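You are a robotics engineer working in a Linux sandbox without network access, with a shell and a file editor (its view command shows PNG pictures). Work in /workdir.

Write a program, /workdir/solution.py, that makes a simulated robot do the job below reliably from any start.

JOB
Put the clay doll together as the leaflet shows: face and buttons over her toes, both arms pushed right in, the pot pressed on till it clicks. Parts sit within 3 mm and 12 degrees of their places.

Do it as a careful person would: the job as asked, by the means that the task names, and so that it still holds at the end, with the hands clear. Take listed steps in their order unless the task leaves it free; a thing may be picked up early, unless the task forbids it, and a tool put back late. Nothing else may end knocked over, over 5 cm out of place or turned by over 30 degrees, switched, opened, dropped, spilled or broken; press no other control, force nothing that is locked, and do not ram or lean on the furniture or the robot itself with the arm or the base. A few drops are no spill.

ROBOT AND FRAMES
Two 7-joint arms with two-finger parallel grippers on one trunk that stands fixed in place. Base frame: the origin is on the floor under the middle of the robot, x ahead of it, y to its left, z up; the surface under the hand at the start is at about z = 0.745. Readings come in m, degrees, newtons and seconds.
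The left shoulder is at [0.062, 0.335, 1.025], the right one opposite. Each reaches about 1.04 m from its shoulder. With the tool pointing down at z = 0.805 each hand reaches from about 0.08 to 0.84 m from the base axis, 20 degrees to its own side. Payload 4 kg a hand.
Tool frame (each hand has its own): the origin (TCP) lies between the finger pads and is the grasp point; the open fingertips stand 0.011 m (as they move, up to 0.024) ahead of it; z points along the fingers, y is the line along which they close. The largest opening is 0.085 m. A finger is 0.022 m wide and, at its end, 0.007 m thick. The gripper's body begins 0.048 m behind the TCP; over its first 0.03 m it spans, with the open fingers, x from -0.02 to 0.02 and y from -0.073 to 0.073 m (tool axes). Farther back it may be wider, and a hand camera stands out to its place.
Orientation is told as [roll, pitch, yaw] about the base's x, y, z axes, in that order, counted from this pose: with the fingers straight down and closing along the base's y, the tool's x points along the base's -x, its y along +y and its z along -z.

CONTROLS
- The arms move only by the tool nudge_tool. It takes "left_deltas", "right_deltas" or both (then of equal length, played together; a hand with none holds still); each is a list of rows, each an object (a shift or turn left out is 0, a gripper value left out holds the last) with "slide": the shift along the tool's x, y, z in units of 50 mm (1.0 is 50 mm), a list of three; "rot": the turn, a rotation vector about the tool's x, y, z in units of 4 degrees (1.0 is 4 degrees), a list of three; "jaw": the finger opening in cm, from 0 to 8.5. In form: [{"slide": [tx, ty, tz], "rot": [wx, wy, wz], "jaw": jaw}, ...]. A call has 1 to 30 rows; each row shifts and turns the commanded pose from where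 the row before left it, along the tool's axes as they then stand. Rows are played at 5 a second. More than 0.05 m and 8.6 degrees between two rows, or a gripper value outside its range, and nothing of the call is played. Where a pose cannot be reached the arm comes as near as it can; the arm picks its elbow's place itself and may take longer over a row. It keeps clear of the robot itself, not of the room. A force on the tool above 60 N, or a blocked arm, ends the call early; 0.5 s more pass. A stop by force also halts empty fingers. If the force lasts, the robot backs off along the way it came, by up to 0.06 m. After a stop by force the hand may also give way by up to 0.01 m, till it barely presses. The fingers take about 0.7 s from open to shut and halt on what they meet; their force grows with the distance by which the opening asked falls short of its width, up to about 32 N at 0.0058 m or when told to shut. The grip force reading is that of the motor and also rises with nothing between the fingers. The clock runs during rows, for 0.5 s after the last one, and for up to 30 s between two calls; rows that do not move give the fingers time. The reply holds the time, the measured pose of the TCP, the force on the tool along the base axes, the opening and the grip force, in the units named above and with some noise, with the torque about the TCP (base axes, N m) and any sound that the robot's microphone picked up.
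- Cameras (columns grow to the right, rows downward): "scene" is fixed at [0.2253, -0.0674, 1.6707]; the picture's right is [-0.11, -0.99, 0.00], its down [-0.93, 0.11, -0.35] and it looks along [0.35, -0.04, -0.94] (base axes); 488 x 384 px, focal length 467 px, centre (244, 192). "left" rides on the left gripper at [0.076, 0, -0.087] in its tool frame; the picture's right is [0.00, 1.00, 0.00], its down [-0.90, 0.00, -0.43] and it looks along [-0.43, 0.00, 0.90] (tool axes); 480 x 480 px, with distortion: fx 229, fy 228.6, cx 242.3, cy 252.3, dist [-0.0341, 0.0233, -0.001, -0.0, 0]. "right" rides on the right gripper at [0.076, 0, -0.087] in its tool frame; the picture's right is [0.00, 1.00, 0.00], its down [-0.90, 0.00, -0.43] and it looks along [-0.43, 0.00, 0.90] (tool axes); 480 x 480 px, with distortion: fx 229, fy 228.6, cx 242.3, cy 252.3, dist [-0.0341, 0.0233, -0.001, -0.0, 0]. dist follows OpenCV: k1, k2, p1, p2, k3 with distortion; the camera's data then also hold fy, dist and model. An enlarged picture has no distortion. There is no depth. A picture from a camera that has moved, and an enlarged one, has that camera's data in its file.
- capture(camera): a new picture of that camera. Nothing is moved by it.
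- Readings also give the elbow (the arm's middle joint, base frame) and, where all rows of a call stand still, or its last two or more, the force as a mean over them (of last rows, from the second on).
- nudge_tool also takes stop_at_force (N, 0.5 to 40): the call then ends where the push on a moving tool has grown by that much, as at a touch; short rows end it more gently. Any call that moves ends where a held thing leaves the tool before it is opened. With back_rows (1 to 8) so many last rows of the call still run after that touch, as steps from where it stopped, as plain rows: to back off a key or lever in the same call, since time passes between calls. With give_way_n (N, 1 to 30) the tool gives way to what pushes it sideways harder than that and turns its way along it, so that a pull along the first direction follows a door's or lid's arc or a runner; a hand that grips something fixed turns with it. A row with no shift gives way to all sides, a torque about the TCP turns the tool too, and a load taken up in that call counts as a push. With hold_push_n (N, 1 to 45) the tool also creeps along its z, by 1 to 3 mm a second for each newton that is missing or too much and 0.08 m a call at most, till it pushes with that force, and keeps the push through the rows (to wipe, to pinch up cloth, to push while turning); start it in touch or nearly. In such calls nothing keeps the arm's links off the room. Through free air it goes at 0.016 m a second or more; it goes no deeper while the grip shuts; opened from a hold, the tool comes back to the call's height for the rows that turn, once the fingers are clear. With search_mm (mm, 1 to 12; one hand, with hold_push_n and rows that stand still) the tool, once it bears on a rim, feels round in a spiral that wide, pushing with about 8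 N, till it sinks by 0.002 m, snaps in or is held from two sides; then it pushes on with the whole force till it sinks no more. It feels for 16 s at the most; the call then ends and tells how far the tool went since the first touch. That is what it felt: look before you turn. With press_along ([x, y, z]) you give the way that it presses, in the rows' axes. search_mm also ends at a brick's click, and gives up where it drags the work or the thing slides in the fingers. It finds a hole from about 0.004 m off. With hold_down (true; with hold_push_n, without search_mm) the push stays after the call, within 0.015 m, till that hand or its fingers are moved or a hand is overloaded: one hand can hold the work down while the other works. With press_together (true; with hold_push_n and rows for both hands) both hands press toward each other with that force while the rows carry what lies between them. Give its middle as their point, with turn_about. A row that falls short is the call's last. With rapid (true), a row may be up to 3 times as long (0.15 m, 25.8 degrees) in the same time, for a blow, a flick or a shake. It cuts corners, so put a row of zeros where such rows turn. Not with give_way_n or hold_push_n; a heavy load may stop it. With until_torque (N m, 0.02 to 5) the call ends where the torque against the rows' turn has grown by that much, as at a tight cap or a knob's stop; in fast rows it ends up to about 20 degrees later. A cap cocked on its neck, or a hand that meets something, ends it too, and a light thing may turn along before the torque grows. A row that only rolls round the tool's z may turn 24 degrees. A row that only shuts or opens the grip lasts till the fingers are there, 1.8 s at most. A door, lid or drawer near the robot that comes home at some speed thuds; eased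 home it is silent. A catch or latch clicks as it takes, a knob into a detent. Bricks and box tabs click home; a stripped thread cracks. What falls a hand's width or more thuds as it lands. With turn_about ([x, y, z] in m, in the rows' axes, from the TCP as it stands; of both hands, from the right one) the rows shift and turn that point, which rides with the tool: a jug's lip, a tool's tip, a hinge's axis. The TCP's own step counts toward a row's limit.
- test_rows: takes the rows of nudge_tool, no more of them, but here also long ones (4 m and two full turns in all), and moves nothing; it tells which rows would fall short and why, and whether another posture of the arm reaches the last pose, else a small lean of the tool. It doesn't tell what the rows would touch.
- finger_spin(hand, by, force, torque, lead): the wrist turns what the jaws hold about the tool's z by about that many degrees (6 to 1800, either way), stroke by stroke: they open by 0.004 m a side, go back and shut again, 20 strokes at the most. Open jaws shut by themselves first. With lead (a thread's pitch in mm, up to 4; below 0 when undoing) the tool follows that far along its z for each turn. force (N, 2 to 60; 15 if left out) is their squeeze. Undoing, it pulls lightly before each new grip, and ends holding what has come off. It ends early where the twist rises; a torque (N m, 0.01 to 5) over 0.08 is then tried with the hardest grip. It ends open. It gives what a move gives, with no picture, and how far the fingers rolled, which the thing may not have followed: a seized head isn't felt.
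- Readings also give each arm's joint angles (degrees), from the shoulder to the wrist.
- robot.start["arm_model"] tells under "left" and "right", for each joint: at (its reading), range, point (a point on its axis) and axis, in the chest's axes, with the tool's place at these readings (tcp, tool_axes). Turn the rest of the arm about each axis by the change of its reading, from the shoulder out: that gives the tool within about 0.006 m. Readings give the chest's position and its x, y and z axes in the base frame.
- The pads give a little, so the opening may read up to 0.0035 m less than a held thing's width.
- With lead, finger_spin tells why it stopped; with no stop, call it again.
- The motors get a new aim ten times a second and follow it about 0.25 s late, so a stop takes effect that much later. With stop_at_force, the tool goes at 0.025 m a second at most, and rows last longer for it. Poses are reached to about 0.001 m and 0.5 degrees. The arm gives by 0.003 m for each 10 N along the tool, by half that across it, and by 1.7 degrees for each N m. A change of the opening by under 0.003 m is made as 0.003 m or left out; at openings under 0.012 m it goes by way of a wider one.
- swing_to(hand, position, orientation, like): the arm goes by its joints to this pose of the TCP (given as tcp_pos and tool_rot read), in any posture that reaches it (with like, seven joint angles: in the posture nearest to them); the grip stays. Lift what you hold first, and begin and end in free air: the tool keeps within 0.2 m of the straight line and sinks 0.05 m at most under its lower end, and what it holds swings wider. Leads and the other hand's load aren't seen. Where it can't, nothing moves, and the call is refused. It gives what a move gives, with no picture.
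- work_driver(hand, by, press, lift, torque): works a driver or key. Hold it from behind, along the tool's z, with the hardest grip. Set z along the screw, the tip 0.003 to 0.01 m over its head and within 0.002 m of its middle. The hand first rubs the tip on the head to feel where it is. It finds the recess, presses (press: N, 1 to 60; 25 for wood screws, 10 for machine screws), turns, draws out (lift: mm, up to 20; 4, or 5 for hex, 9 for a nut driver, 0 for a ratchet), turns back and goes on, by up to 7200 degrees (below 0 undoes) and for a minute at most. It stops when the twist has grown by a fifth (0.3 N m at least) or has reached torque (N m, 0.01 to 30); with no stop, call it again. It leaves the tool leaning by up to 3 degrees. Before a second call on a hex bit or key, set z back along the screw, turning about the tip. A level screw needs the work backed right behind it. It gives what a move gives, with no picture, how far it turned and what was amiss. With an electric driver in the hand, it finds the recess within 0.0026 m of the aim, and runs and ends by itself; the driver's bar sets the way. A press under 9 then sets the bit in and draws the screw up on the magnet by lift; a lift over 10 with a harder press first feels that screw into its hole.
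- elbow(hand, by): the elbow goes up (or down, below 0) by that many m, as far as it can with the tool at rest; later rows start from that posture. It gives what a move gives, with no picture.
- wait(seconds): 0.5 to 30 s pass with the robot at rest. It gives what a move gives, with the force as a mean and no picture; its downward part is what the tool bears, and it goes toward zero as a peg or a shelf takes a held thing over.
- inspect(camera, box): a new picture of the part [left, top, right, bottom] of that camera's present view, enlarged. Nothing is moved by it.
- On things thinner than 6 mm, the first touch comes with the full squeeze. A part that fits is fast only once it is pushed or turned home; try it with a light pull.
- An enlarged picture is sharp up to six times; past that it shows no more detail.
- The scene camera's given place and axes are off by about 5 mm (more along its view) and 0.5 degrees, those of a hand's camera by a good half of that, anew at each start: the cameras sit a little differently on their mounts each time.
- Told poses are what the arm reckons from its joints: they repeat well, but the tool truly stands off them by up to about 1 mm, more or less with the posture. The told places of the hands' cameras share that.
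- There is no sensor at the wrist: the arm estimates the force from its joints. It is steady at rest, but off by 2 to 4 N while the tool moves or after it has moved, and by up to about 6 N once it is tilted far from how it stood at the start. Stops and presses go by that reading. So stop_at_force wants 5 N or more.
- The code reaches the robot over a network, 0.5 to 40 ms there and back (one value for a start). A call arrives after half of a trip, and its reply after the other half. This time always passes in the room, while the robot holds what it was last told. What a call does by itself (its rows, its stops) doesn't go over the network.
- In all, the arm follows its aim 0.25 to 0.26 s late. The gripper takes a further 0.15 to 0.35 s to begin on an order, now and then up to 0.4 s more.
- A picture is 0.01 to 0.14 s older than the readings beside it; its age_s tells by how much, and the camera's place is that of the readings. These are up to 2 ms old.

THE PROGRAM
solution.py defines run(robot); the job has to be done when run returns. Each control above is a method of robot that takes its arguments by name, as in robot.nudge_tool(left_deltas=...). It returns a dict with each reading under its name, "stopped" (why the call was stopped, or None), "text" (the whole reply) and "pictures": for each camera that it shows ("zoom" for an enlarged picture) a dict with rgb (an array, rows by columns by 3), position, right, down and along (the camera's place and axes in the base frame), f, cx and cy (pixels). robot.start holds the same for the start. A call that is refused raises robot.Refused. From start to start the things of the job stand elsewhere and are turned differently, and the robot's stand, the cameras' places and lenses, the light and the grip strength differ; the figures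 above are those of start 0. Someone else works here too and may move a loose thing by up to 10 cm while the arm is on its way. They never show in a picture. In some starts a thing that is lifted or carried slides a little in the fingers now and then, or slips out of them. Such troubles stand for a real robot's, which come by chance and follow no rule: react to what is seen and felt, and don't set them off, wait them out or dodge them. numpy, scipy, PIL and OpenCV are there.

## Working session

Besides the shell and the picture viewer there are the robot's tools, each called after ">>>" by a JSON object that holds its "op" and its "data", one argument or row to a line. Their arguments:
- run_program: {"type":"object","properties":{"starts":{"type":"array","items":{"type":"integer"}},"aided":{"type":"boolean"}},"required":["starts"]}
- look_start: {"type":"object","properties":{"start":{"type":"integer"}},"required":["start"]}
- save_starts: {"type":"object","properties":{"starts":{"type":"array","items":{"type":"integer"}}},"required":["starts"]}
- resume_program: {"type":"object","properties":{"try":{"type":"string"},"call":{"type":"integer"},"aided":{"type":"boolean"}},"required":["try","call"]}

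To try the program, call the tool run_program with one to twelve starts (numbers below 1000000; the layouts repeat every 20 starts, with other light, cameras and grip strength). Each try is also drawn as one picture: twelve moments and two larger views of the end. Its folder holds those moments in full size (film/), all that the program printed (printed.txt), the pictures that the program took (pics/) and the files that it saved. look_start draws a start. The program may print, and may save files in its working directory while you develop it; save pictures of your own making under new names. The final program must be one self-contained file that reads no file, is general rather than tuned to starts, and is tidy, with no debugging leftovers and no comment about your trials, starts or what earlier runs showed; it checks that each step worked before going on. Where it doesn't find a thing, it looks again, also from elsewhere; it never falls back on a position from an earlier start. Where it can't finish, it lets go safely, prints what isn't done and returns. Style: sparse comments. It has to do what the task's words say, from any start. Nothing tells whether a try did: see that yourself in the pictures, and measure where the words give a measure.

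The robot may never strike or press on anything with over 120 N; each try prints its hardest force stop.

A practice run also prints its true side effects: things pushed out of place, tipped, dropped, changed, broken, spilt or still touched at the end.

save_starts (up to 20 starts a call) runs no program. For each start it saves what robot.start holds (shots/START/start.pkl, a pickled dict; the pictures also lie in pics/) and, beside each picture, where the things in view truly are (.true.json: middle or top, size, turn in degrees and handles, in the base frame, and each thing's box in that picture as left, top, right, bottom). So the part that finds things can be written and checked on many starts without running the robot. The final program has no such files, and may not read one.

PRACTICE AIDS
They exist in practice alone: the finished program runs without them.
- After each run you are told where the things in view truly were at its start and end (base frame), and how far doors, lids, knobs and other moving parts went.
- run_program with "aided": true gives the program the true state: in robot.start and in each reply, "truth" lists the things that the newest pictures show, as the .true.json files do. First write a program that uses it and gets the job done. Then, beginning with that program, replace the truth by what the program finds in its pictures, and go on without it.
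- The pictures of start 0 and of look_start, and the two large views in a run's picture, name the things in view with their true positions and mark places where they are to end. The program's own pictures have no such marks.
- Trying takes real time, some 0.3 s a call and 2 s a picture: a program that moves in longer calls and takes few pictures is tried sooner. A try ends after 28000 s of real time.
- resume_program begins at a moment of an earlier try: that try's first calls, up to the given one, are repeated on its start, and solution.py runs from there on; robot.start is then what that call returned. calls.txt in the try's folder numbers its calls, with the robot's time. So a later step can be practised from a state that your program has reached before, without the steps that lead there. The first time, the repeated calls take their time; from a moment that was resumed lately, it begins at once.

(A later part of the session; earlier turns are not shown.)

```bash
cd /workdir && cat src/g_robot.py
```

```text
# ---------------------------------------------------------------- the robot

class Arm:
    """One arm with its camera. Rows count from the commanded pose, so that is kept in aim."""

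    def __init__(self, cell, name):
        start = cell.robot.start
        self.cell, self.name = cell, name
        self.chain = Chain(start["arm_model"][name], pose(start["chest position"], np.array(start["chest axes"]).T))
        self.side = self.chain.side
        self.rest = pose((0.45, 0.27 * self.side, 1.04), aim(-75 * self.side, 20, True))
        self.aim = self.tool
        self.lens = start["pictures"][name]
        self.mount = inv(self.tool) @ camera_pose(self.lens)
        self.trim, self.gains, self.attempts = np.eye(4), 1, 0
        self.load = self.grip = self.free_force = None

    def reading(self, key):
        return np.array(self.cell.readings[f"{self.name}_{key}"], float)

    @property
    def tool(self):
        R = Rotation.from_euler("xyz", self.reading("tool_rot"), degrees=True).as_matrix()
        return pose(self.reading("tcp_pos"), R @ TOOL_DOWN)

    @property
    def camera(self):
        return self.tool @ self.mount @ self.trim

    @property
    def joints(self):
        return np.radians(self.reading("joint angles"))

    @property
    def opening(self):
        return float(self.reading("opening"))

    @property
    def force(self):
        return self.reading("wrist_force")

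    @property
    def forearm(self):
        elbow, wrist = self.chain.forward(self.joints)[2][0, [3, 5]]
        return (np.linspace(elbow, wrist, 8)[:, None] + 0.075 * directions(40)).reshape(-1, 3)

    @property
    def carried(self):
        """Points of the load in the tool's frame."""
        return apply(inv(self.grip), self.load.cloud[::4]) if self.load else None

    def rest_beyond(self, y):
        self.rest = shifted(self.rest, self.side * max(0, y - self.side * self.rest[1, 3]) * EY)

    def rows(self, poses):
        steps = [inv(A) @ B for A, B in zip([self.aim, *poses], poses)]
        return [{"slide": (D[:3, 3] / 0.05).tolist(), "rot": (np.degrees(rotvec(D[:3, :3])) / 4).tolist()} for D in steps]

    def play(self, poses, jaw=None):
        for first in range(0, len(poses), 30):
            batch = poses[first:first + 30]
            rows = self.rows(batch)
            if jaw is not None:
                rows[0]["jaw"] = float(np.clip(100 * jaw, 0, 8.5))
            reply = self.cell.call("nudge_tool", **{f"{self.name}_deltas": rows})
            self.check(reply, batch[-1])

    def check(self, reply, goal):
        fault = reply["stopped"] or next((key for key in reply if "out of reach" in key), None)
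        self.aim = self.tool if fault else goal
        if self.load and (self.opening < 3 * MM or "left the tool" in (fault or "")):
            fault = f"the {self.load.name} slipped out of the fingers"
            self.load.lost, self.load = True, None
        if fault:
            raise Trouble(fault)

    def move(self, T, step=0.02, pause=0):
        self.play(between(self.aim, T, step, 6) + [T] * pause)

    def settle(self, T, within=0.2 * MM, tries=6):
        """Corrects the aim till the tool reads as T."""
        for _ in range(tries):
            distance, angle = gap(self.tool, T)
            if distance < within and angle < 0.25:
                break
            miss = inv(self.tool) @ T
            self.play([self.aim @ twist(0.7 * np.concatenate([miss[:3, 3], rotvec(miss[:3, :3])]))] * 2)

    def swing(self, T):
        like = self.chain.postures(T[None])[0][0]
        angles = Rotation.from_matrix(T[:3, :3] @ TOOL_DOWN).as_euler("xyz", degrees=True)
        reply = self.cell.call("swing_to", hand=self.name, position=T[:3, 3].tolist(), orientation=angles.tolist(),
                               like=np.degrees(like).tolist())
        self.check(reply, T)

    def open(self, opening):
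        self.load = None
        self.play([self.aim] * 3, opening)

    def shut(self):
        self.free_force = self.force
        self.play([self.aim] * 4, 0)

    def hold(self, part):
        self.load, self.grip = part, inv(part.T) @ self.tool

    def look(self, points=None, margin=6 * MM):
        """The whole picture, or the part of it that shows the points, enlarged."""
        if points is None:
            picture = self.cell.call("capture", camera=self.name)["pictures"][self.name]
            self.gains = white_balance(picture, self.gains)
        else:
            p = apply(inv(self.camera), points)
            scale = self.lens["f"] / np.maximum(p[:, 2:], 0.02)
            pixels = p[:, :2] * scale + [self.lens["cx"], self.lens["cy"]]
            low, high = (pixels - margin * scale).min(0), (pixels + margin * scale).max(0)
            size = len(self.lens["rgb"])
            half = int(np.clip((high - low).max() / 2, size / 12, size / 2))
            x, y = np.clip((low + high) / 2, half, size - half).astype(int).tolist()
            box = [x - half, y - half, x + half, y + half]
            picture = self.cell.call("inspect", camera=self.name, box=box)["pictures"]["zoom"]
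        return View(picture, camera_pose(picture) @ self.trim, self.gains, self.cell.screens())


def white_balance(picture, otherwise):
    """Gains that give the board's felt its own colour."""
    rgb = cv2.blur(np.asarray(picture["rgb"], np.float32), (5, 5))[::3, ::3].reshape(-1, 3)
    r, g, b = rgb.T
    felt = rgb[(r > 1.15 * g) & (b > 1.2 * g) & (r < 1.4 * b) & (g > 20)]
    return PURPLE / np.percentile(felt, 65, axis=0) if len(felt) > 200 else otherwise


class Obstacles:
    """Points that a hand has to keep clear of, over the board and the table."""

    def __init__(self, board, clouds):
        self.to_board, self.points = inv(board.T), np.vstack(clouds)

    @cached_property
    def tree(self):
        return cKDTree(self.points)

    def heights(self, points, tcp):
        """How high the points are over what lies under them. Far from the board and the fingers that may be clutter."""
        p = apply(self.to_board, points)
        off = (np.abs(p[:, :2]) - BOARD[:2]).max(1)
        cluttered = (off > 0.1) & (np.linalg.norm(points - tcp, axis=1) > 0.14)
        return p[:, 2] + BOARD[2] * (off > 2 * MM) - 0.09 * cluttered

    def room(self, T, opening, load=None):
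        """The room that a hand at T has to spare; load holds points, in the tool's frame, of what it carries."""
        hand = gripper(opening)
        corners = hand.mesh.vertices
        room = (self.heights(apply(T, corners), T[:3, 3]) - 0.3 * MM + 0.05 * np.minimum(corners[:, 2], 0)).min()
        if room > -3 * MM:
            room = min(room, hand.room(apply(inv(T), self.points)))
        if load is not None:
            points = apply(T, load)
            room = min(room, self.tree.query(points, distance_upper_bound=FAR)[0].min() - MM,
                       self.heights(points, T[:3, 3]).min())
        return room


class Cell:
    """The robot, what is known of the things around it, and ways to move among them."""

    def __init__(self, robot):
        self.robot, self.readings, self.clicks = robot, dict(robot.start), 0
        self.arms = [Arm(self, name) for name in HANDS]
        self.board, self.plinth = Thing("board", make_board()), Thing("plinth", make_plinth())
        self.board.cloud = self.board.cloud[self.board.cloud[:, 2] > MM]
        self.leaflet = Thing("leaflet", make_leaflet(), 10 * MM)
        self.parts, self.doll = make_parts(), [self.plinth]
        self.bodice = self.parts[2]

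    def call(self, control, **arguments):
        try:
            reply = getattr(self.robot, control)(**arguments)
        except self.robot.Refused as refusal:
            raise Trouble(f"{control} was refused: {refusal}") from refusal
        self.readings.update(reply)
        self.clicks += any(word in str(reply.get("heard")) for word in ("snap", "click"))
        for arm in self.arms:
            if arm.load:
                arm.load.T = arm.tool @ inv(arm.grip)
        return reply

    def other(self, arm):
        return self.arms[arm is self.arms[0]]

    def free_hand(self, place):
        return max((arm for arm in self.arms if not arm.load), key=lambda arm: arm.side * place[1])

    def seat(self, part):
        """The pose that a part has on the finished doll."""
        return self.bodice.T @ pose(part.place - self.bodice.place) if part.side else self.plinth.T @ pose(part.place)

    def known(self):
        """Things with their poses. If the part that is next in turn is lost, it may be on the doll."""
        things = [thing for thing in (self.board, self.leaflet, self.plinth) if thing.T is not None]
        things += [part for part in self.parts if part in self.doll or not part.lost]
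        due = [part for part in self.parts if part not in self.doll and self.plinth in things][:1]
        return [(thing, thing.T) for thing in things] + [(part, self.seat(part)) for part in due if part.lost]

    def screens(self):
        return self.known() + [(gripper(arm.opening), arm.tool) for arm in self.arms]

    def obstacles(self, without=(), hand=None, more=()):
        clouds = [apply(T, thing.cloud) for thing, T in self.known() if thing not in without]
        if hand:
            clouds += [apply(hand.tool, gripper(hand.opening).cloud), hand.forearm]
        return Obstacles(self.board, [*clouds, *more])

    def routes(self, arm, goal):
        """Ways to a pose as lists of legs: the direct one first, then wider and wider ones."""
        start = arm.aim
        distance, angle = gap(start, goal)
        if distance < 0.1 and angle < 25:
            yield [between(start, goal, 0.015, 5)]
        lowest = min(start[2, 3], goal[2, 3])
        for detour, rise, back in product(([], [arm.rest]), (0, 0.04, 0.08, 0.13, 0.18, 0.24, 0.3), (0, 0.05)):
            ends = [[backed(T, back)] * (back > 0) for T in (start, goal)]
            for end, T in zip(ends, (backed(start, back), backed(goal, back))):
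                end += [shifted(T, (lowest + rise - T[2, 3]) * EZ)] * bool(T[2, 3] < lowest + rise)
            leaving, coming = [start, *ends[0]], [*ends[1][::-1], goal]
            here, reached = arm.chain.solve(leaving[-1][None], [arm.joints])
            stops = [*detour, coming[0]]
            postures, strains = arm.chain.postures(np.array(stops))
            if reached[0] and np.isfinite(strains).all():
                up, down = ([between(A, B, 0.02, 5) for A, B in zip(way, way[1:])] for way in (leaving, coming))
                yield up + [arm.chain.sweep(a, b) + [T] for a, b, T in zip([*here, *postures], postures, stops)] + down

    def travel(self, arm, goal):
        """Takes the hand to a pose through free air, and lets it come to rest."""
        distance, angle = gap(arm.aim, arm.tool)
        if distance > 8 * MM or angle > 3:
            arm.aim = arm.tool
        obstacles, load = self.obstacles([arm.load], self.other(arm)), arm.carried
        ends = [(T[:3, 3], obstacles.room(T, arm.opening, load)) for T in (arm.aim, goal)]
        if ends[1][1] < -MM:
            raise Trouble(f"there is no room for the {arm.name} hand")

        def tightness(T):
            wanted = min(18 * MM, *(room + 0.1 * np.linalg.norm(T[:3, 3] - p) for p, room in ends))
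            return (wanted - obstacles.room(T, arm.opening, load)) / (max(wanted, 0) + 2 * MM)

        best, route = 0.75, None
        for legs in self.routes(arm, goal):
            poses = sum(legs, [])
            passed = list(takewhile(lambda value: value < best, map(tightness, poses)))
            if len(passed) == len(poses):
                best, route = max(passed), legs
            if best < 0.3:
                break
        if not route:
            raise Trouble(f"the {arm.name} hand has no free way")
        for leg in route[:-1] + [route[-1] + [goal] * 2]:
            arm.play(leg)

    def park(self, *arms):
        for arm in arms:
            if gap(arm.aim, arm.rest)[0] > 5 * MM:
                self.travel(arm, arm.rest)
            if np.abs(arm.joints - arm.chain.postures(arm.rest[None])[0]).max() > 0.5:
                arm.swing(arm.rest)

    def take_view(self, arm, points, dislike, keep_off=(), distance=0.19):
        """Brings a hand's camera to where it sees the points; dislike gives the cost of each line of sight.

        keep_off lists poses that the other hand is about to take."""
        other, target = self.other(arm), points.mean(0)
        axes = np.array([aim(*angles) for angles in product(range(0, 360, 15), range(5, 80, 10), (True, False))])
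        sights = unit([(x, y, 1) for x in (-0.45, 0, 0.45) for y in (-0.6, -0.3, 0)])
        cameras = np.array([arm.mount[:3, 3] + d * arm.mount[:3, :3] @ sight
                            for d in (distance, 1.25 * distance, 1.6 * distance) for sight in sights])
        rays = np.einsum("nij,mj->nmi", axes, cameras - arm.mount[:3, 3])
        cost = dislike(unit(rays)) + 2 * np.linalg.norm(rays, axis=2) / distance + np.tile(4 * (1 - sights[:, 2]), 3)
        cost += 2 * np.maximum(0, arm.side * axes[:, 1, 2:])
        obstacles = self.obstacles([arm.load], other, [apply(T, gripper(other.opening).cloud) for T in keep_off])
        screens = [(gripper(other.opening), T) for T in keep_off[:1]] + [(self.leaflet, self.leaflet.T)]
        order = np.argsort(cost.ravel())
        for first in range(0, 3000, 600):
            n, m = np.unravel_index(order[first:first + 600], cost.shape)
            poses = np.array([pose(target - R @ camera, R) for R, camera in zip(axes[n], cameras[m])])
            total = cost[n, m] + arm.chain.postures(poses)[1]
            for T in poses[np.argsort(total)[:np.isfinite(total).sum()]]:
                eye = apply(T, arm.mount[:3, 3])
                if obstacles.room(T, arm.opening) > 15 * MM and not any(
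                        thing.mesh.hides(apply(inv(F), eye), apply(inv(F), points)).mean() > 0.4 for thing, F in screens):
                    return self.travel(arm, T)
        raise Trouble("there is no place to look from")
```

```bash
cd /workdir && cat src/i_take.py
```

```text
# ---------------------------------------------------------------- taking parts

SLACK = 11 * MM
STANDOFF = 35 * MM
HANDOVER_COST = 5


def can_share(grip, width, second, second_width):
    """Whether a second hand can take a part from the first."""
    if grip[:3, 2] @ second[:3, 2] > 0.2:
        return False
    to_second = inv(second) @ grip
    return all(gripper(second_width + b).room(apply(to_second, gripper(width + a).cloud)) > 1.5 * MM
               for a, b in ((0, 0), (SLACK, 0), (0, SLACK)))


class Handler(Lookout):
    """Chooses grips, picks parts up and passes them from hand to hand."""

    def facing(self, arm, part, grips):
        """The grips, turned about the part as far as it looks alike, so that the hand comes from its own side."""
        turns = np.array([pose(R=turn(EZ, 360 * k / part.turns)) for k in range(part.turns)])
        tools = self.seat(part) @ turns[:, None] @ grips
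        return turns[(arm.side * (tools[..., 1, 2] + 0.15 * tools[..., 1, 0])).argmin(0)] @ grips

    def grip_costs(self, arm, obstacles, tools, widths, way, leeway=0):
        """What it costs to come to each tool pose, to shut the fingers there and to go along a way."""
        costs = np.full(len(tools), np.inf)
        for k in np.flatnonzero(tools[:, 2, 2] < 0):
            T, width, rooms = tools[k], widths[k], []
            for place, opening in ((T, width), (T, width + SLACK), (backed(T, STANDOFF / 2), width + SLACK),
                                   (backed(T, STANDOFF), width + SLACK), (shifted(T, way / 2), width), (shifted(T, way), width)):
                rooms.append(obstacles.room(place, opening) + leeway)
                if rooms[-1] < 0:
                    break
            else:
                costs[k] = np.mean(2 / (1 + np.array(rooms) / (2 * MM)))
        free = np.flatnonzero(np.isfinite(costs))
        if len(free):
            ends = np.array([shifted(T, way) for T in tools[free]])
            costs[free] += (arm.chain.postures(tools[free])[1] + arm.chain.postures(ends)[1]) / 2
        return costs + 3 * np.maximum(0, arm.side * tools[:, 1, 2])

    def mount_costs(self, arm, part, grips, widths, drop=1.5 * MM, leeway=0):
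        seat = self.seat(part)
        outward = seat[:3, :3] @ part.outward
        tools = shifted(seat, outward * (0 if part.snaps else drop)) @ self.facing(arm, part, grips)
        _, distinct, alike = np.unique(tools.reshape(-1, 16).round(4), return_index=True, return_inverse=True, axis=0)
        costs = self.grip_costs(arm, self.obstacles([part]), tools[distinct], np.take(widths, distinct),
                                outward * (part.depth + 10 * MM), leeway)
        from_far_side = arm.side * tools[:, 1, 2] > 0.35
        return np.where(from_far_side, np.inf, costs[alike.ravel()] + 0.8 * (0.7 - tools[:, 2, 0]) ** 2)

    def lowest(self, arm):
        """How near to its seat the hand can bring its part; None if the grip won't do."""
        leeway = (1 if arm.load.snaps else 0.3) * MM
        for drop in np.array([1, 2, 3, 5, 8]) * MM:
            if np.isfinite(self.mount_costs(arm, arm.load, arm.grip[None], [arm.opening], drop, leeway)[0]):
                return drop

    def in_stand(self, part):
        return part.side and gap(part.T, self.board.T @ part.home)[0] < PEG

    def way_out(self, part):
        if self.engaged(part):
            return (part.depth + 15 * MM - self.misfit(part)[0]) * EZ
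        return self.board.T[:3, :3] @ part.outward * (PEG + 5 * MM) if self.in_stand(part) else 25 * MM * EZ

    def pick_costs(self, arm, part):
        grips, widths, _ = part.grips
        tools = part.T @ grips
        return self.grip_costs(arm, self.obstacles([part]), tools, widths, self.way_out(part)) + 8 * tools[:, 2, 1] ** 2

    def ranked_grips(self, part, costs):
        """Hands and grips, first those that lead to the doll at once or by a handover. costs are those of getting them."""
        grips, widths, risks = part.grips
        mounting = {arm: risks + self.mount_costs(arm, part, grips, widths) for arm in self.arms}
        choices = []
        for arm, cost in costs.items():
            choices += [(cost[k] + mounting[arm][k], arm, k) for k in cheapest(cost + mounting[arm], 40)]
            onward = mounting[self.other(arm)]
            for k in cheapest(cost + risks, 400)[::5]:
                extra = onward + 2 * (1 + grips[:, :3, 2] @ grips[k, :3, 2]) + 3 * np.abs(grips[:, :3, 1] @ grips[k, :3, 1])
                second = next((j for j in cheapest(extra, 60) if can_share(grips[k], widths[k], grips[j], widths[j])), None)
                choices.append((cost[k] + risks[k] + HANDOVER_COST + (100 if second is None else onward[second]), arm, k))
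        return [(arm, grips[k], widths[k]) for _, arm, k in sorted(choices, key=lambda choice: choice[0])]

    def grasp(self, arm, part, grip, width, play):
        """Closes in on a part while looking at it, and shuts the fingers on it."""
        arm.grip, arm.attempts = grip, 0
        arm.open(width + SLACK)
        self.travel(arm, backed(part.T @ grip, STANDOFF))
        retreat = arm.aim
        try:
            for standoff in (12 * MM, 0):
                expected = part.T
                if not follow([arm.look(part.points).of([part])], part, *play) or gap(part.T, expected)[0] > 6 * MM:
                    part.T = expected
                    raise Trouble(f"the {part.name} isn't where it was")
                arm.move(backed(part.T @ grip, standoff), 6 * MM, pause=2)
            arm.settle(part.T @ grip, 0.3 * MM, 3)
            arm.shut()
            if abs(arm.opening - width) > 5 * MM:
                raise Trouble(f"the fingers missed the {part.name}")
        except Trouble:
            part.lost = self.other(arm).load is not part
            arm.open(width + SLACK)
            arm.move(retreat, 8 * MM)
            raise

    def let_go(self, arm):
        arm.open(arm.opening + SLACK)
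        arm.move(backed(arm.aim, STANDOFF), 8 * MM)

    def pick(self, part):
        choices = self.ranked_grips(part, {arm: self.pick_costs(arm, part) for arm in self.arms})
        if not choices:
            raise Trouble(f"there is no way to take the {part.name}")
        arm, grip, width = choices[0]
        self.park(self.other(arm))
        in_stand, way = self.in_stand(part), self.way_out(part)
        self.grasp(arm, part, grip, width, ((3, 3, 0.5), 0.05 if in_stand else (0.3, 0.3, 2)))
        arm.hold(part)
        if in_stand:
            self.draw_out(arm, way)
        else:
            arm.move(shifted(arm.aim, way), 3 * MM)
        return arm

    def draw_out(self, arm, way):
        """Levels an arm that sags in its stand and draws it out. The hand yields sideways, so the board stays put."""
        level = pose(arm.load.T[:3, 3], self.board.T[:3, :3])
        arm.move(level @ inv(arm.load.T) @ arm.aim)
        for _ in range(8):
            force = arm.force - arm.free_force
            arm.move(shifted(arm.aim, way / 8 + 0.1 * MM * (force - unit(way) * (force @ unit(way)))))

    def check_load(self, arm):
        """Finds how the part sits in the fingers; with the other hand's camera too if it has slid far."""
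        arm.play([arm.aim] * 2)
        part, other = arm.load, self.other(arm)
        if not follow([arm.look(part.points).of([part])], part, 2):
            self.park(other)
            self.travel(arm, pose((0.45, 0.1 * arm.side, 1.02), aim(-90 * arm.side, 45, True)))
            around = part.centre + (part.mesh.radius + 15 * MM) * directions(20)
            self.take_view(other, around, lambda rays: 8 * (rays @ arm.tool[:3, 1]) ** 2, [arm.tool])
            views = [hand.look(around) for hand in (arm, other)]
            recognise(part, views, part.centre)
            if not present(views, part):
                self.put_down(arm)
                raise Trouble(f"the {part.name} can't be made out in the fingers")
            part.face_up(-arm.tool[:3, 2])
        arm.hold(part)

    def put_down(self, arm):
        """Sets the part down on a free spot of the board."""
        part, obstacles = arm.load, self.obstacles([arm.load], self.other(arm))
        load = apply(inv(arm.grip), part.cloud)
        spots = apply(self.board.T, list(product(np.arange(-0.08, 0.09, 0.02), np.arange(-0.22, 0.23, 0.02), [0.01])))
        spots = spots[np.argsort(-obstacles.tree.query(spots)[0])[:30]]
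        axes = [aim(-90 * arm.side + a, tilt, flipped) for a, tilt, flipped in product((-30, 0, 30), (5, 25, 45), (0, 1))]
        poses = np.array([pose(spot - R @ load.mean(0) * [1, 1, 0] - ((load @ R[2]).min() + 8 * MM) * EZ, R)
                          for spot in spots for R in axes])
        costs = self.grip_costs(arm, obstacles, poses, [arm.opening] * len(poses), 25 * MM * EZ)
        for T in poses[cheapest(costs - 3 * (poses @ inv(arm.grip))[:, 2, 2] + np.linspace(0, 2, len(poses)), 1)]:
            self.travel(arm, shifted(T, 25 * MM * EZ))
            arm.move(T, 4 * MM)
            self.let_go(arm)
            part.lost = True

    def meeting(self, arm, grip, width):
        """A pose of the held part in which both hands can have it, or None."""
        other, part = self.other(arm), arm.load
        R = Rotation.random(8000, np.random.default_rng(0)).as_matrix()
        ease = sum(R @ G[:3, 2] @ unit([-0.1, -hand.side, -0.7]) for hand, G in ((arm, arm.grip), (other, grip)))
        places = [(x, self.board.T[1, 3] / 2, z) for x in (0.42, 0.5) for z in (0.87, 0.94, 1.02)]
        poses = np.array([pose(place - M @ part.mesh.centre, M) for M in R[np.argsort(-ease)[:60]] for place in places])
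        costs = arm.chain.postures(poses @ arm.grip)[1] + other.chain.postures(poses @ grip)[1] + 8 * poses[:, 2, 3]
        obstacles = self.obstacles([part])
        hands = [(backed(G, back), w + SLACK) for G, w in ((arm.grip, arm.opening), (grip, width)) for back in (0, STANDOFF)]
        return next((T for T in poses[cheapest(costs, 100)] if all(obstacles.room(T @ G, w) > 20 * MM for G, w in hands)), None)

    def hand_over(self, arm):
        other, part = self.other(arm), arm.load
        costs = [2 * grip[:3, 2] @ arm.grip[:3, 2] if can_share(arm.grip, arm.opening, grip, width) else np.inf
                 for grip, width in zip(*part.grips[:2])]
        for _, grip, width in self.ranked_grips(part, {other: np.array(costs)})[:20]:
            place = self.meeting(arm, grip, width)
            if place is not None:
                break
        else:
            self.put_down(arm)
            raise Trouble(f"there is no way to pass the {part.name} on")
        self.park(other)
        self.travel(arm, place @ arm.grip)
        self.check_load(arm)
        self.grasp(other, part, grip, width, (1.5, 1))
        self.let_go(arm)
        other.load, other.grip = part, grip
        self.park(arm)
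        self.check_load(other)


def cheapest(costs, count):
    return np.argsort(costs)[:min(count, np.isfinite(costs).sum())]
```

```bash
cd /workdir && cat src/j_fit.py
```

```text
# ---------------------------------------------------------------- putting parts on

HARDEST_PUSH = 42


class Squeeze:
    """Both hands close in on the doll from her sides. They share the way as given, so that she stays where she is."""

    def __init__(self, job, shares, lifts=0):
        self.job, self.shares = job, np.array(shares) / sum(shares)
        self.inward = np.array([-arm.side * job.bodice.T[:3, 1] for arm in job.arms])
        self.start = self.tips + np.outer(lifts, EZ)
        self.unloaded = [shifted(arm.aim, -tip) for arm, tip in zip(job.arms, self.tips)]

    @property
    def tips(self):
        return np.array([apply(arm.tool, 20 * MM * EZ) for arm in self.job.arms])

    @property
    def gain(self):
        return ((self.tips - self.start) * self.inward).sum()

    @property
    def push(self):
        return (np.array([arm.free_force - arm.force for arm in self.job.arms]) * self.inward).sum() / 2

    def play(self, plans):
        arms = self.job.arms
        reply = self.job.call("nudge_tool", **{f"{arm.name}_deltas": arm.rows(plan) for arm, plan in zip(arms, plans)})
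        try:
            arms[0].check(reply, plans[0][-1])
        finally:
            arms[1].check(reply, plans[1][-1])

    def close_in(self, way, wiggle=0):
        """Steers both hands back to their lines, and goes on as far as they are in line with each other."""
        plans, misses = [], self.start + self.gain * self.shares[:, None] * self.inward - self.tips
        way *= np.clip(1.3 - np.linalg.norm(misses[0] - misses[1]) / (1.2 * MM), 0.25, 1)
        for arm, miss, inward, share in zip(self.job.arms, misses, self.inward, self.shares):
            goal = shifted(arm.aim, miss * [0.6, 0.5, 0.8] + way * inward)
            plans.append([shifted(goal, share * wiggle * turn(inward, a) @ EZ) for a in range(0, 360, 72) if wiggle] + [goal])
        self.play(plans)

    def ease_off(self):
        for left in (3, 2, 1):
            self.play([[shifted(arm.aim, (shifted(T, tip) - arm.aim)[:3, 3] / left)]
                       for arm, T, tip in zip(self.job.arms, self.unloaded, self.tips)])


class Fitting:
    """One hand puts the part that it holds on the doll. The other one watches, and holds the doll where needed."""

    def __init__(self, job, arm):
        self.job, self.arm, self.helper, self.part = job, arm, job.other(arm), arm.load
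        self.entry = self.part.depth + 4 * MM
        self.side_views, self.own_views, self.braced = [], [], False
        self.free_force = arm.free_force

    @property
    def outward(self):
        return self.job.seat(self.part)[:3, :3] @ self.part.outward

    @property
    def mouth(self):
        """Points around the place where the part first meets the doll."""
        return apply(self.job.seat(self.part), (self.part.depth - PEG) * self.part.outward + 12 * MM * directions(20))

    def station(self, out):
        """The tool's pose when the part is so far out of its seat."""
        return shifted(self.job.seat(self.part), out * self.outward) @ self.arm.grip

    def beside(self):
        """The tool's pose short of the entry, with the part out of its camera's way to the doll."""
        arm, T = self.arm, self.station(self.entry + 6 * MM)
        way = unit(T[:3, :3] @ (arm.mount[:3, 3] - 0.05 * EZ) * [1, 1, 0]) * (min(self.part.mesh.radius, 0.03) + 0.025)
        poses = np.array([shifted(T, turn(EZ, angle) @ way) for angle in (0, 45, -45, 90, -90, 135, -135, 180)])
        obstacles = self.job.obstacles([self.part])
        return next((T for T in poses[np.isfinite(arm.chain.postures(poses)[1])]
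                     if obstacles.room(T, arm.opening, arm.carried) > 4 * MM), T)

    def measure(self):
        """Finds the part and the doll in both hands' pictures."""
        job, part = self.job, self.part
        now = [hand.look(np.vstack([part.points, self.mouth])).of([part]) for hand in (self.arm, self.helper)]
        now[1].T = self.side_views[0].T
        follow(now, part)
        self.fit_views([view.of(job.doll, [part]) for view in now], (1.5, 0.6, 0.3))
        if not present(now, part):
            raise Trouble(f"the {part.name} has slid in the fingers")
        self.arm.hold(part)
        return now

    def fit_views(self, now, reaches):
        pivot = pose(self.mouth.mean(0))
        plays = [Play([self.part], 2, 5, pose(self.part.centre)), Play(self.side_views + now[1:], 1.5, 0.2, pivot),
                 Play(self.own_views + now[:1], 0, 0.1, pivot), *self.job.doll_plays()]
        fit(self.own_views + self.side_views + now, plays, reaches)

    def line_up(self):
        job, arm, helper, outward = self.job, self.arm, self.helper, self.outward
        arm.grip = job.facing(arm, self.part, arm.grip[None])[0]
        sight = unit(self.mouth.mean(0) - apply(self.station(self.entry), arm.mount[:3, 3]))
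        if arm.side * (arm.tool - job.plinth.T)[1, 3] < 0.05:
            job.park(helper, arm)
        helper.open(0.085)
        job.take_view(helper, self.mouth, lambda rays: 10 * (rays @ outward + 0.15) ** 2 + 6 * (rays @ sight) ** 2,
                      [self.station(self.entry), self.station(0), self.beside()])
        self.side_views = [job.check_doll(helper), helper.look(self.mouth, 15 * MM).of(job.doll)]
        job.travel(arm, self.beside())
        self.own_views = [job.whole_doll(arm), arm.look(self.mouth, 15 * MM).of(job.doll)]
        self.fit_views([], (4, 2, 1, 0.5))
        self.measure()
        if job.lowest(arm) is None:
            raise Trouble(f"the {self.part.name} has turned in the fingers")
        arm.move(self.station(self.entry + 6 * MM), 0.01)
        self.centre()

    def centre(self):
        self.arm.move(self.station(self.entry), 2 * MM, pause=2)
        for _ in range(4):
            meant = self.station(self.entry)
            self.arm.settle(meant, 0.4 * MM, 2)
            self.measure()
            distance, angle = gap(*(T @ inv(self.arm.grip) for T in (meant, self.station(self.entry))))
            if distance < 0.7 * MM and angle < (4 if self.part.flat else 2):
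                before = self.arm.force
                self.arm.settle(self.station(self.entry), 0.3 * MM, 3)
                self.free_force = (before + self.arm.force) / 2
                return
        raise Trouble(f"the {self.part.name} won't line up")

    @property
    def push(self):
        return (self.arm.force - self.free_force) @ self.outward

    @property
    def out(self):
        return (self.arm.tool - self.station(0))[:3, 3] @ self.outward

    def step(self, way, offset=0, steering=0.5):
        """Goes in by a way, steering the tool's reading onto the part's line."""
        arm, outward = self.arm, self.outward
        miss = (self.station(self.out) - arm.tool)[:3, 3] + offset
        arm.move(shifted(arm.aim, steering * miss - way * outward), 4 * MM)

    def advance(self, end, step, offset=0):
        """Goes in till the part is so far out of its seat. False where it is held back."""
        for _ in range(60):
            if self.out < end + 0.5 * MM:
                return True
            self.step(min(self.out - end, step), offset)
            if self.push > 5:
                break
        self.ease_off()
        return False

    def ease_off(self):
        self.step((self.arm.aim - self.arm.tool)[:3, 3] @ self.outward, steering=0)

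    def thread(self):
        """Lowers the part over the rod. Where it catches on the square shoulder, it is tried a little aside."""
        shoulder, end = ROD_SHOULDER - self.part.place[2], self.job.lowest(self.arm) or 8 * MM
        for k in range(12):
            offset = turn(EZ, 137.5 * k) @ EX * 0.3 * MM * np.sqrt(k)
            if self.advance(shoulder - 5 * MM, 1.2 * MM, offset):
                self.advance(end, 8 * MM, offset)
            if self.out < end + (1.5 + k) * MM:
                return
            self.step(-3 * MM, offset)
        raise Trouble(f"the {self.part.name} catches on the rod")

    def press(self):
        """Pushes the pot on till it clicks, and eases off."""
        self.advance(self.part.depth - 4 * MM, MM)
        clicks = self.job.clicks
        for _ in range(30):
            if self.job.clicks > clicks or self.push > HARDEST_PUSH:
                break
            self.step(MM, steering=0)
        self.step(MM, steering=0)
        self.ease_off()

    def start_peg(self):
        """Works an arm's peg into its socket as far as the grip bears: that on the limb less than that on the shoulder."""
        def slip():
            held = self.part.T
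            follow([self.arm.look(self.part.points).of([self.part])], self.part, 2)
            return (self.part.T - held)[:3, 3] @ self.outward

        holding = np.array([arm is self.arm for arm in self.job.arms])
        squeeze, before = Squeeze(self.job, holding, 0.3 * MM * holding), slip()
        for _ in range(25):
            squeeze.close_in(1.5 * MM, 2 * MM * (squeeze.push > 6 and squeeze.gain < 3 * MM))
            if squeeze.push > 14 or squeeze.gain > (PEG if self.arm.opening > 11.5 * MM else PEG / 2):
                break
        squeeze.ease_off()
        if squeeze.gain + before - slip() < 1.8 * MM:
            raise Trouble(f"the {self.part.name}'s peg won't go in")

    def brace(self):
        """The helper takes the bodice by its front and back."""
        job, helper = self.job, self.helper
        grips, widths, risks = job.bodice.grips
        k = np.flatnonzero(np.abs(grips[:, 0, 1]) > 0.9)
        tools, width = job.bodice.T @ grips[k], widths[k[0]]
        pushing = apply(self.station(-2 * MM), gripper(self.arm.opening).cloud)
        costs = job.grip_costs(helper, job.obstacles([job.bodice], self.arm, [pushing]), tools, widths[k], 0 * EZ)
        if np.isinf(costs).all():
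            raise Trouble("there is no way to hold the doll")
        job.come_to_doll(helper, tools[(costs + risks[k]).argmin()], width + SLACK)
        self.braced = True
        helper.shut()

    def back_out(self):
        """Takes the part off again. If the doll comes along with it, it is left on her."""
        job, arm, inside, camera = self.job, self.arm, self.arm.aim, self.arm.camera
        arm.move(shifted(inside, 12 * MM * self.outward), 3 * MM, pause=2)
        view, results = job.whole_doll(arm), []
        for view.T in (arm.camera, camera):
            fit([view], [Play([view], 2, 0)], (4, 2, 1, 0.5))
            results.append((sum(agreement([view], thing) for thing in job.doll), gap(view.T, camera)[0]))
        if best_of(results) > 5 * MM:
            arm.move(self.station(self.entry + 6 * MM), 4 * MM)
        else:
            arm.move(inside, 3 * MM)
            job.let_go(arm)
            self.part.lost = True

    def carry_out(self):
        self.line_up()
        try:
            if self.part.side:
                self.advance(PEG - 1.5 * MM, MM)
                self.brace()
                self.start_peg()
            elif self.part.snaps:
                self.press()
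            else:
                self.thread()
            self.job.let_go(self.arm)
        finally:
            if self.arm.load:
                self.back_out()
            if self.braced:
                self.job.let_go(self.helper)


class Job(Handler):
    def come_to_doll(self, arm, T, opening):
        """Takes a hand to a pose at the doll, as its own camera sees her."""
        arm.open(opening)
        self.travel(arm, backed(T, STANDOFF))
        view = arm.look(self.bodice.points, 25 * MM).of(self.doll)
        told = view.T
        fit([view], [Play([view], 1.5, 0)], (4, 2, 1, 0.5))
        if np.mean([agreement([view], thing) for thing in self.doll[1:6:2]]) < 0.35:
            self.plinth.lost = True
            raise Trouble("the doll isn't where it was")
        arm.move(told @ inv(view.T) @ T, 6 * MM)
        arm.settle(arm.aim, 0.3 * MM, 3)
        arm.free_force = arm.force

    def press_arms(self):
        """Presses both arms home. One hand holds the raised limb behind the shoulder, the other pushes with shut fingers."""
        outs = [max(self.misfit(part)[0], 0.5 * MM) for part in self.parts[-2:]]
        at_doll = []
        try:
            for arm, part, spot, opening in zip(self.arms, self.parts[-2:], ((0, 11.6, 6), (0, -13, 7.5)), (0.02, 0)):
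                ends = pose(apply(part.T, np.multiply(spot, MM)), self.bodice.T[:3, :3] @ aim(-90 * part.side, 77, True))
                self.come_to_doll(arm, backed(ends, fingertip(5 * MM)), opening)
                at_doll.append(arm)
            self.arms[0].shut()
            if self.arms[0].opening < 5 * MM:
                self.parts[-2].lost = True
                raise Trouble("the fingers missed the raised arm")
            sags = [(self.seat(part) - part.T)[2] @ [*6 * MM * part.outward, 1] for part in self.parts[-2:]]
            squeeze, gains = Squeeze(self, np.add(outs, [0, 1.5 * MM]), sags), []
            for _ in range(60):
                squeeze.close_in(1.8 * MM)
                gains.append(squeeze.gain)
                stalled = len(gains) > 3 and gains[-1] - gains[-4] < 0.5 * MM and gains[-1] > sum(outs)
                if squeeze.push > (28 if stalled else HARDEST_PUSH) or gains[-1] > sum(outs) + 8 * MM:
                    break
            squeeze.ease_off()
        finally:
            for arm in at_doll[::-1]:
                self.let_go(arm)

    def put_on(self, part):
        """One attempt to get a part on the doll, from wherever it is."""
        if self.plinth.lost:
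            self.find_doll()
        if part.lost:
            self.park(*self.arms)
            self.check_seat(self.free_hand(self.plinth.centre), part)
        if part in self.doll:
            return
        if part.lost:
            self.find(part)
        arm = next((arm for arm in self.arms if arm.load), None) or self.pick(part)
        self.check_load(arm)
        for _ in range(3):
            if arm.attempts > 1 or self.lowest(arm) is None:
                self.hand_over(arm)
                arm = self.other(arm)
        if self.lowest(arm) is None:
            self.put_down(arm)
            raise Trouble(f"no grip on the {part.name} leads to the doll")
        arm.attempts += 1
        Fitting(self, arm).carry_out()
        self.park(arm)
        self.check_seat(self.other(arm), part)
        if part not in self.doll:
            raise Trouble(f"the {part.name} isn't on the doll")

    def finish(self):
        """One attempt to get both arms right in, with the pot still in its place."""
        for part in self.parts[-3:]:
            self.insist(self.put_on, part)
        self.press_arms()
        self.park(*self.arms)
        loose = [part.name for part in self.parts[-3:] if not self.check_seat(self.free_hand(self.plinth.centre), part)]
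        if loose:
            raise Trouble(f"not right home: {', '.join(loose)}")

    def insist(self, step, *parts, tries=10):
        """Repeats a step till it works: each time from rest, and less keen on the grips that were tried."""
        for left in reversed(range(tries)):
            grips = [arm.grip for arm in self.arms]
            try:
                return step(*parts)
            except Trouble as trouble:
                if not left:
                    raise
                print(f"Trying again: {trouble}.")
            for part, (arm, grip) in product(parts, zip(self.arms, grips)):
                if arm.grip is not grip:
                    part.distrust(arm.grip)
            self.withdraw()

    def withdraw(self):
        for arm in 2 * sorted(self.arms, key=lambda arm: arm.load is not None):
            try:
                self.park(arm)
            except Trouble:
                self.other(arm).rest_beyond(0.5)

    def assemble(self):
        self.insist(self.survey, tries=3)
        for part in self.parts:
            self.insist(self.put_on, part)
        self.insist(self.finish, tries=4)

    def stand_clear(self):
        self.withdraw()
        for arm in self.arms:
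            if arm.load:
                with suppress(Trouble):
                    self.put_down(arm)
        self.withdraw()


def run(robot):
    job = Job(robot)
    try:
        job.assemble()
        print("The doll is together.")
    except Trouble as trouble:
        missing = [part.name for part in job.parts if part not in job.doll]
        print(f"Not done: {', '.join(missing) or 'pressing the arms right in'} ({trouble}).")
    finally:
        job.stand_clear()
```

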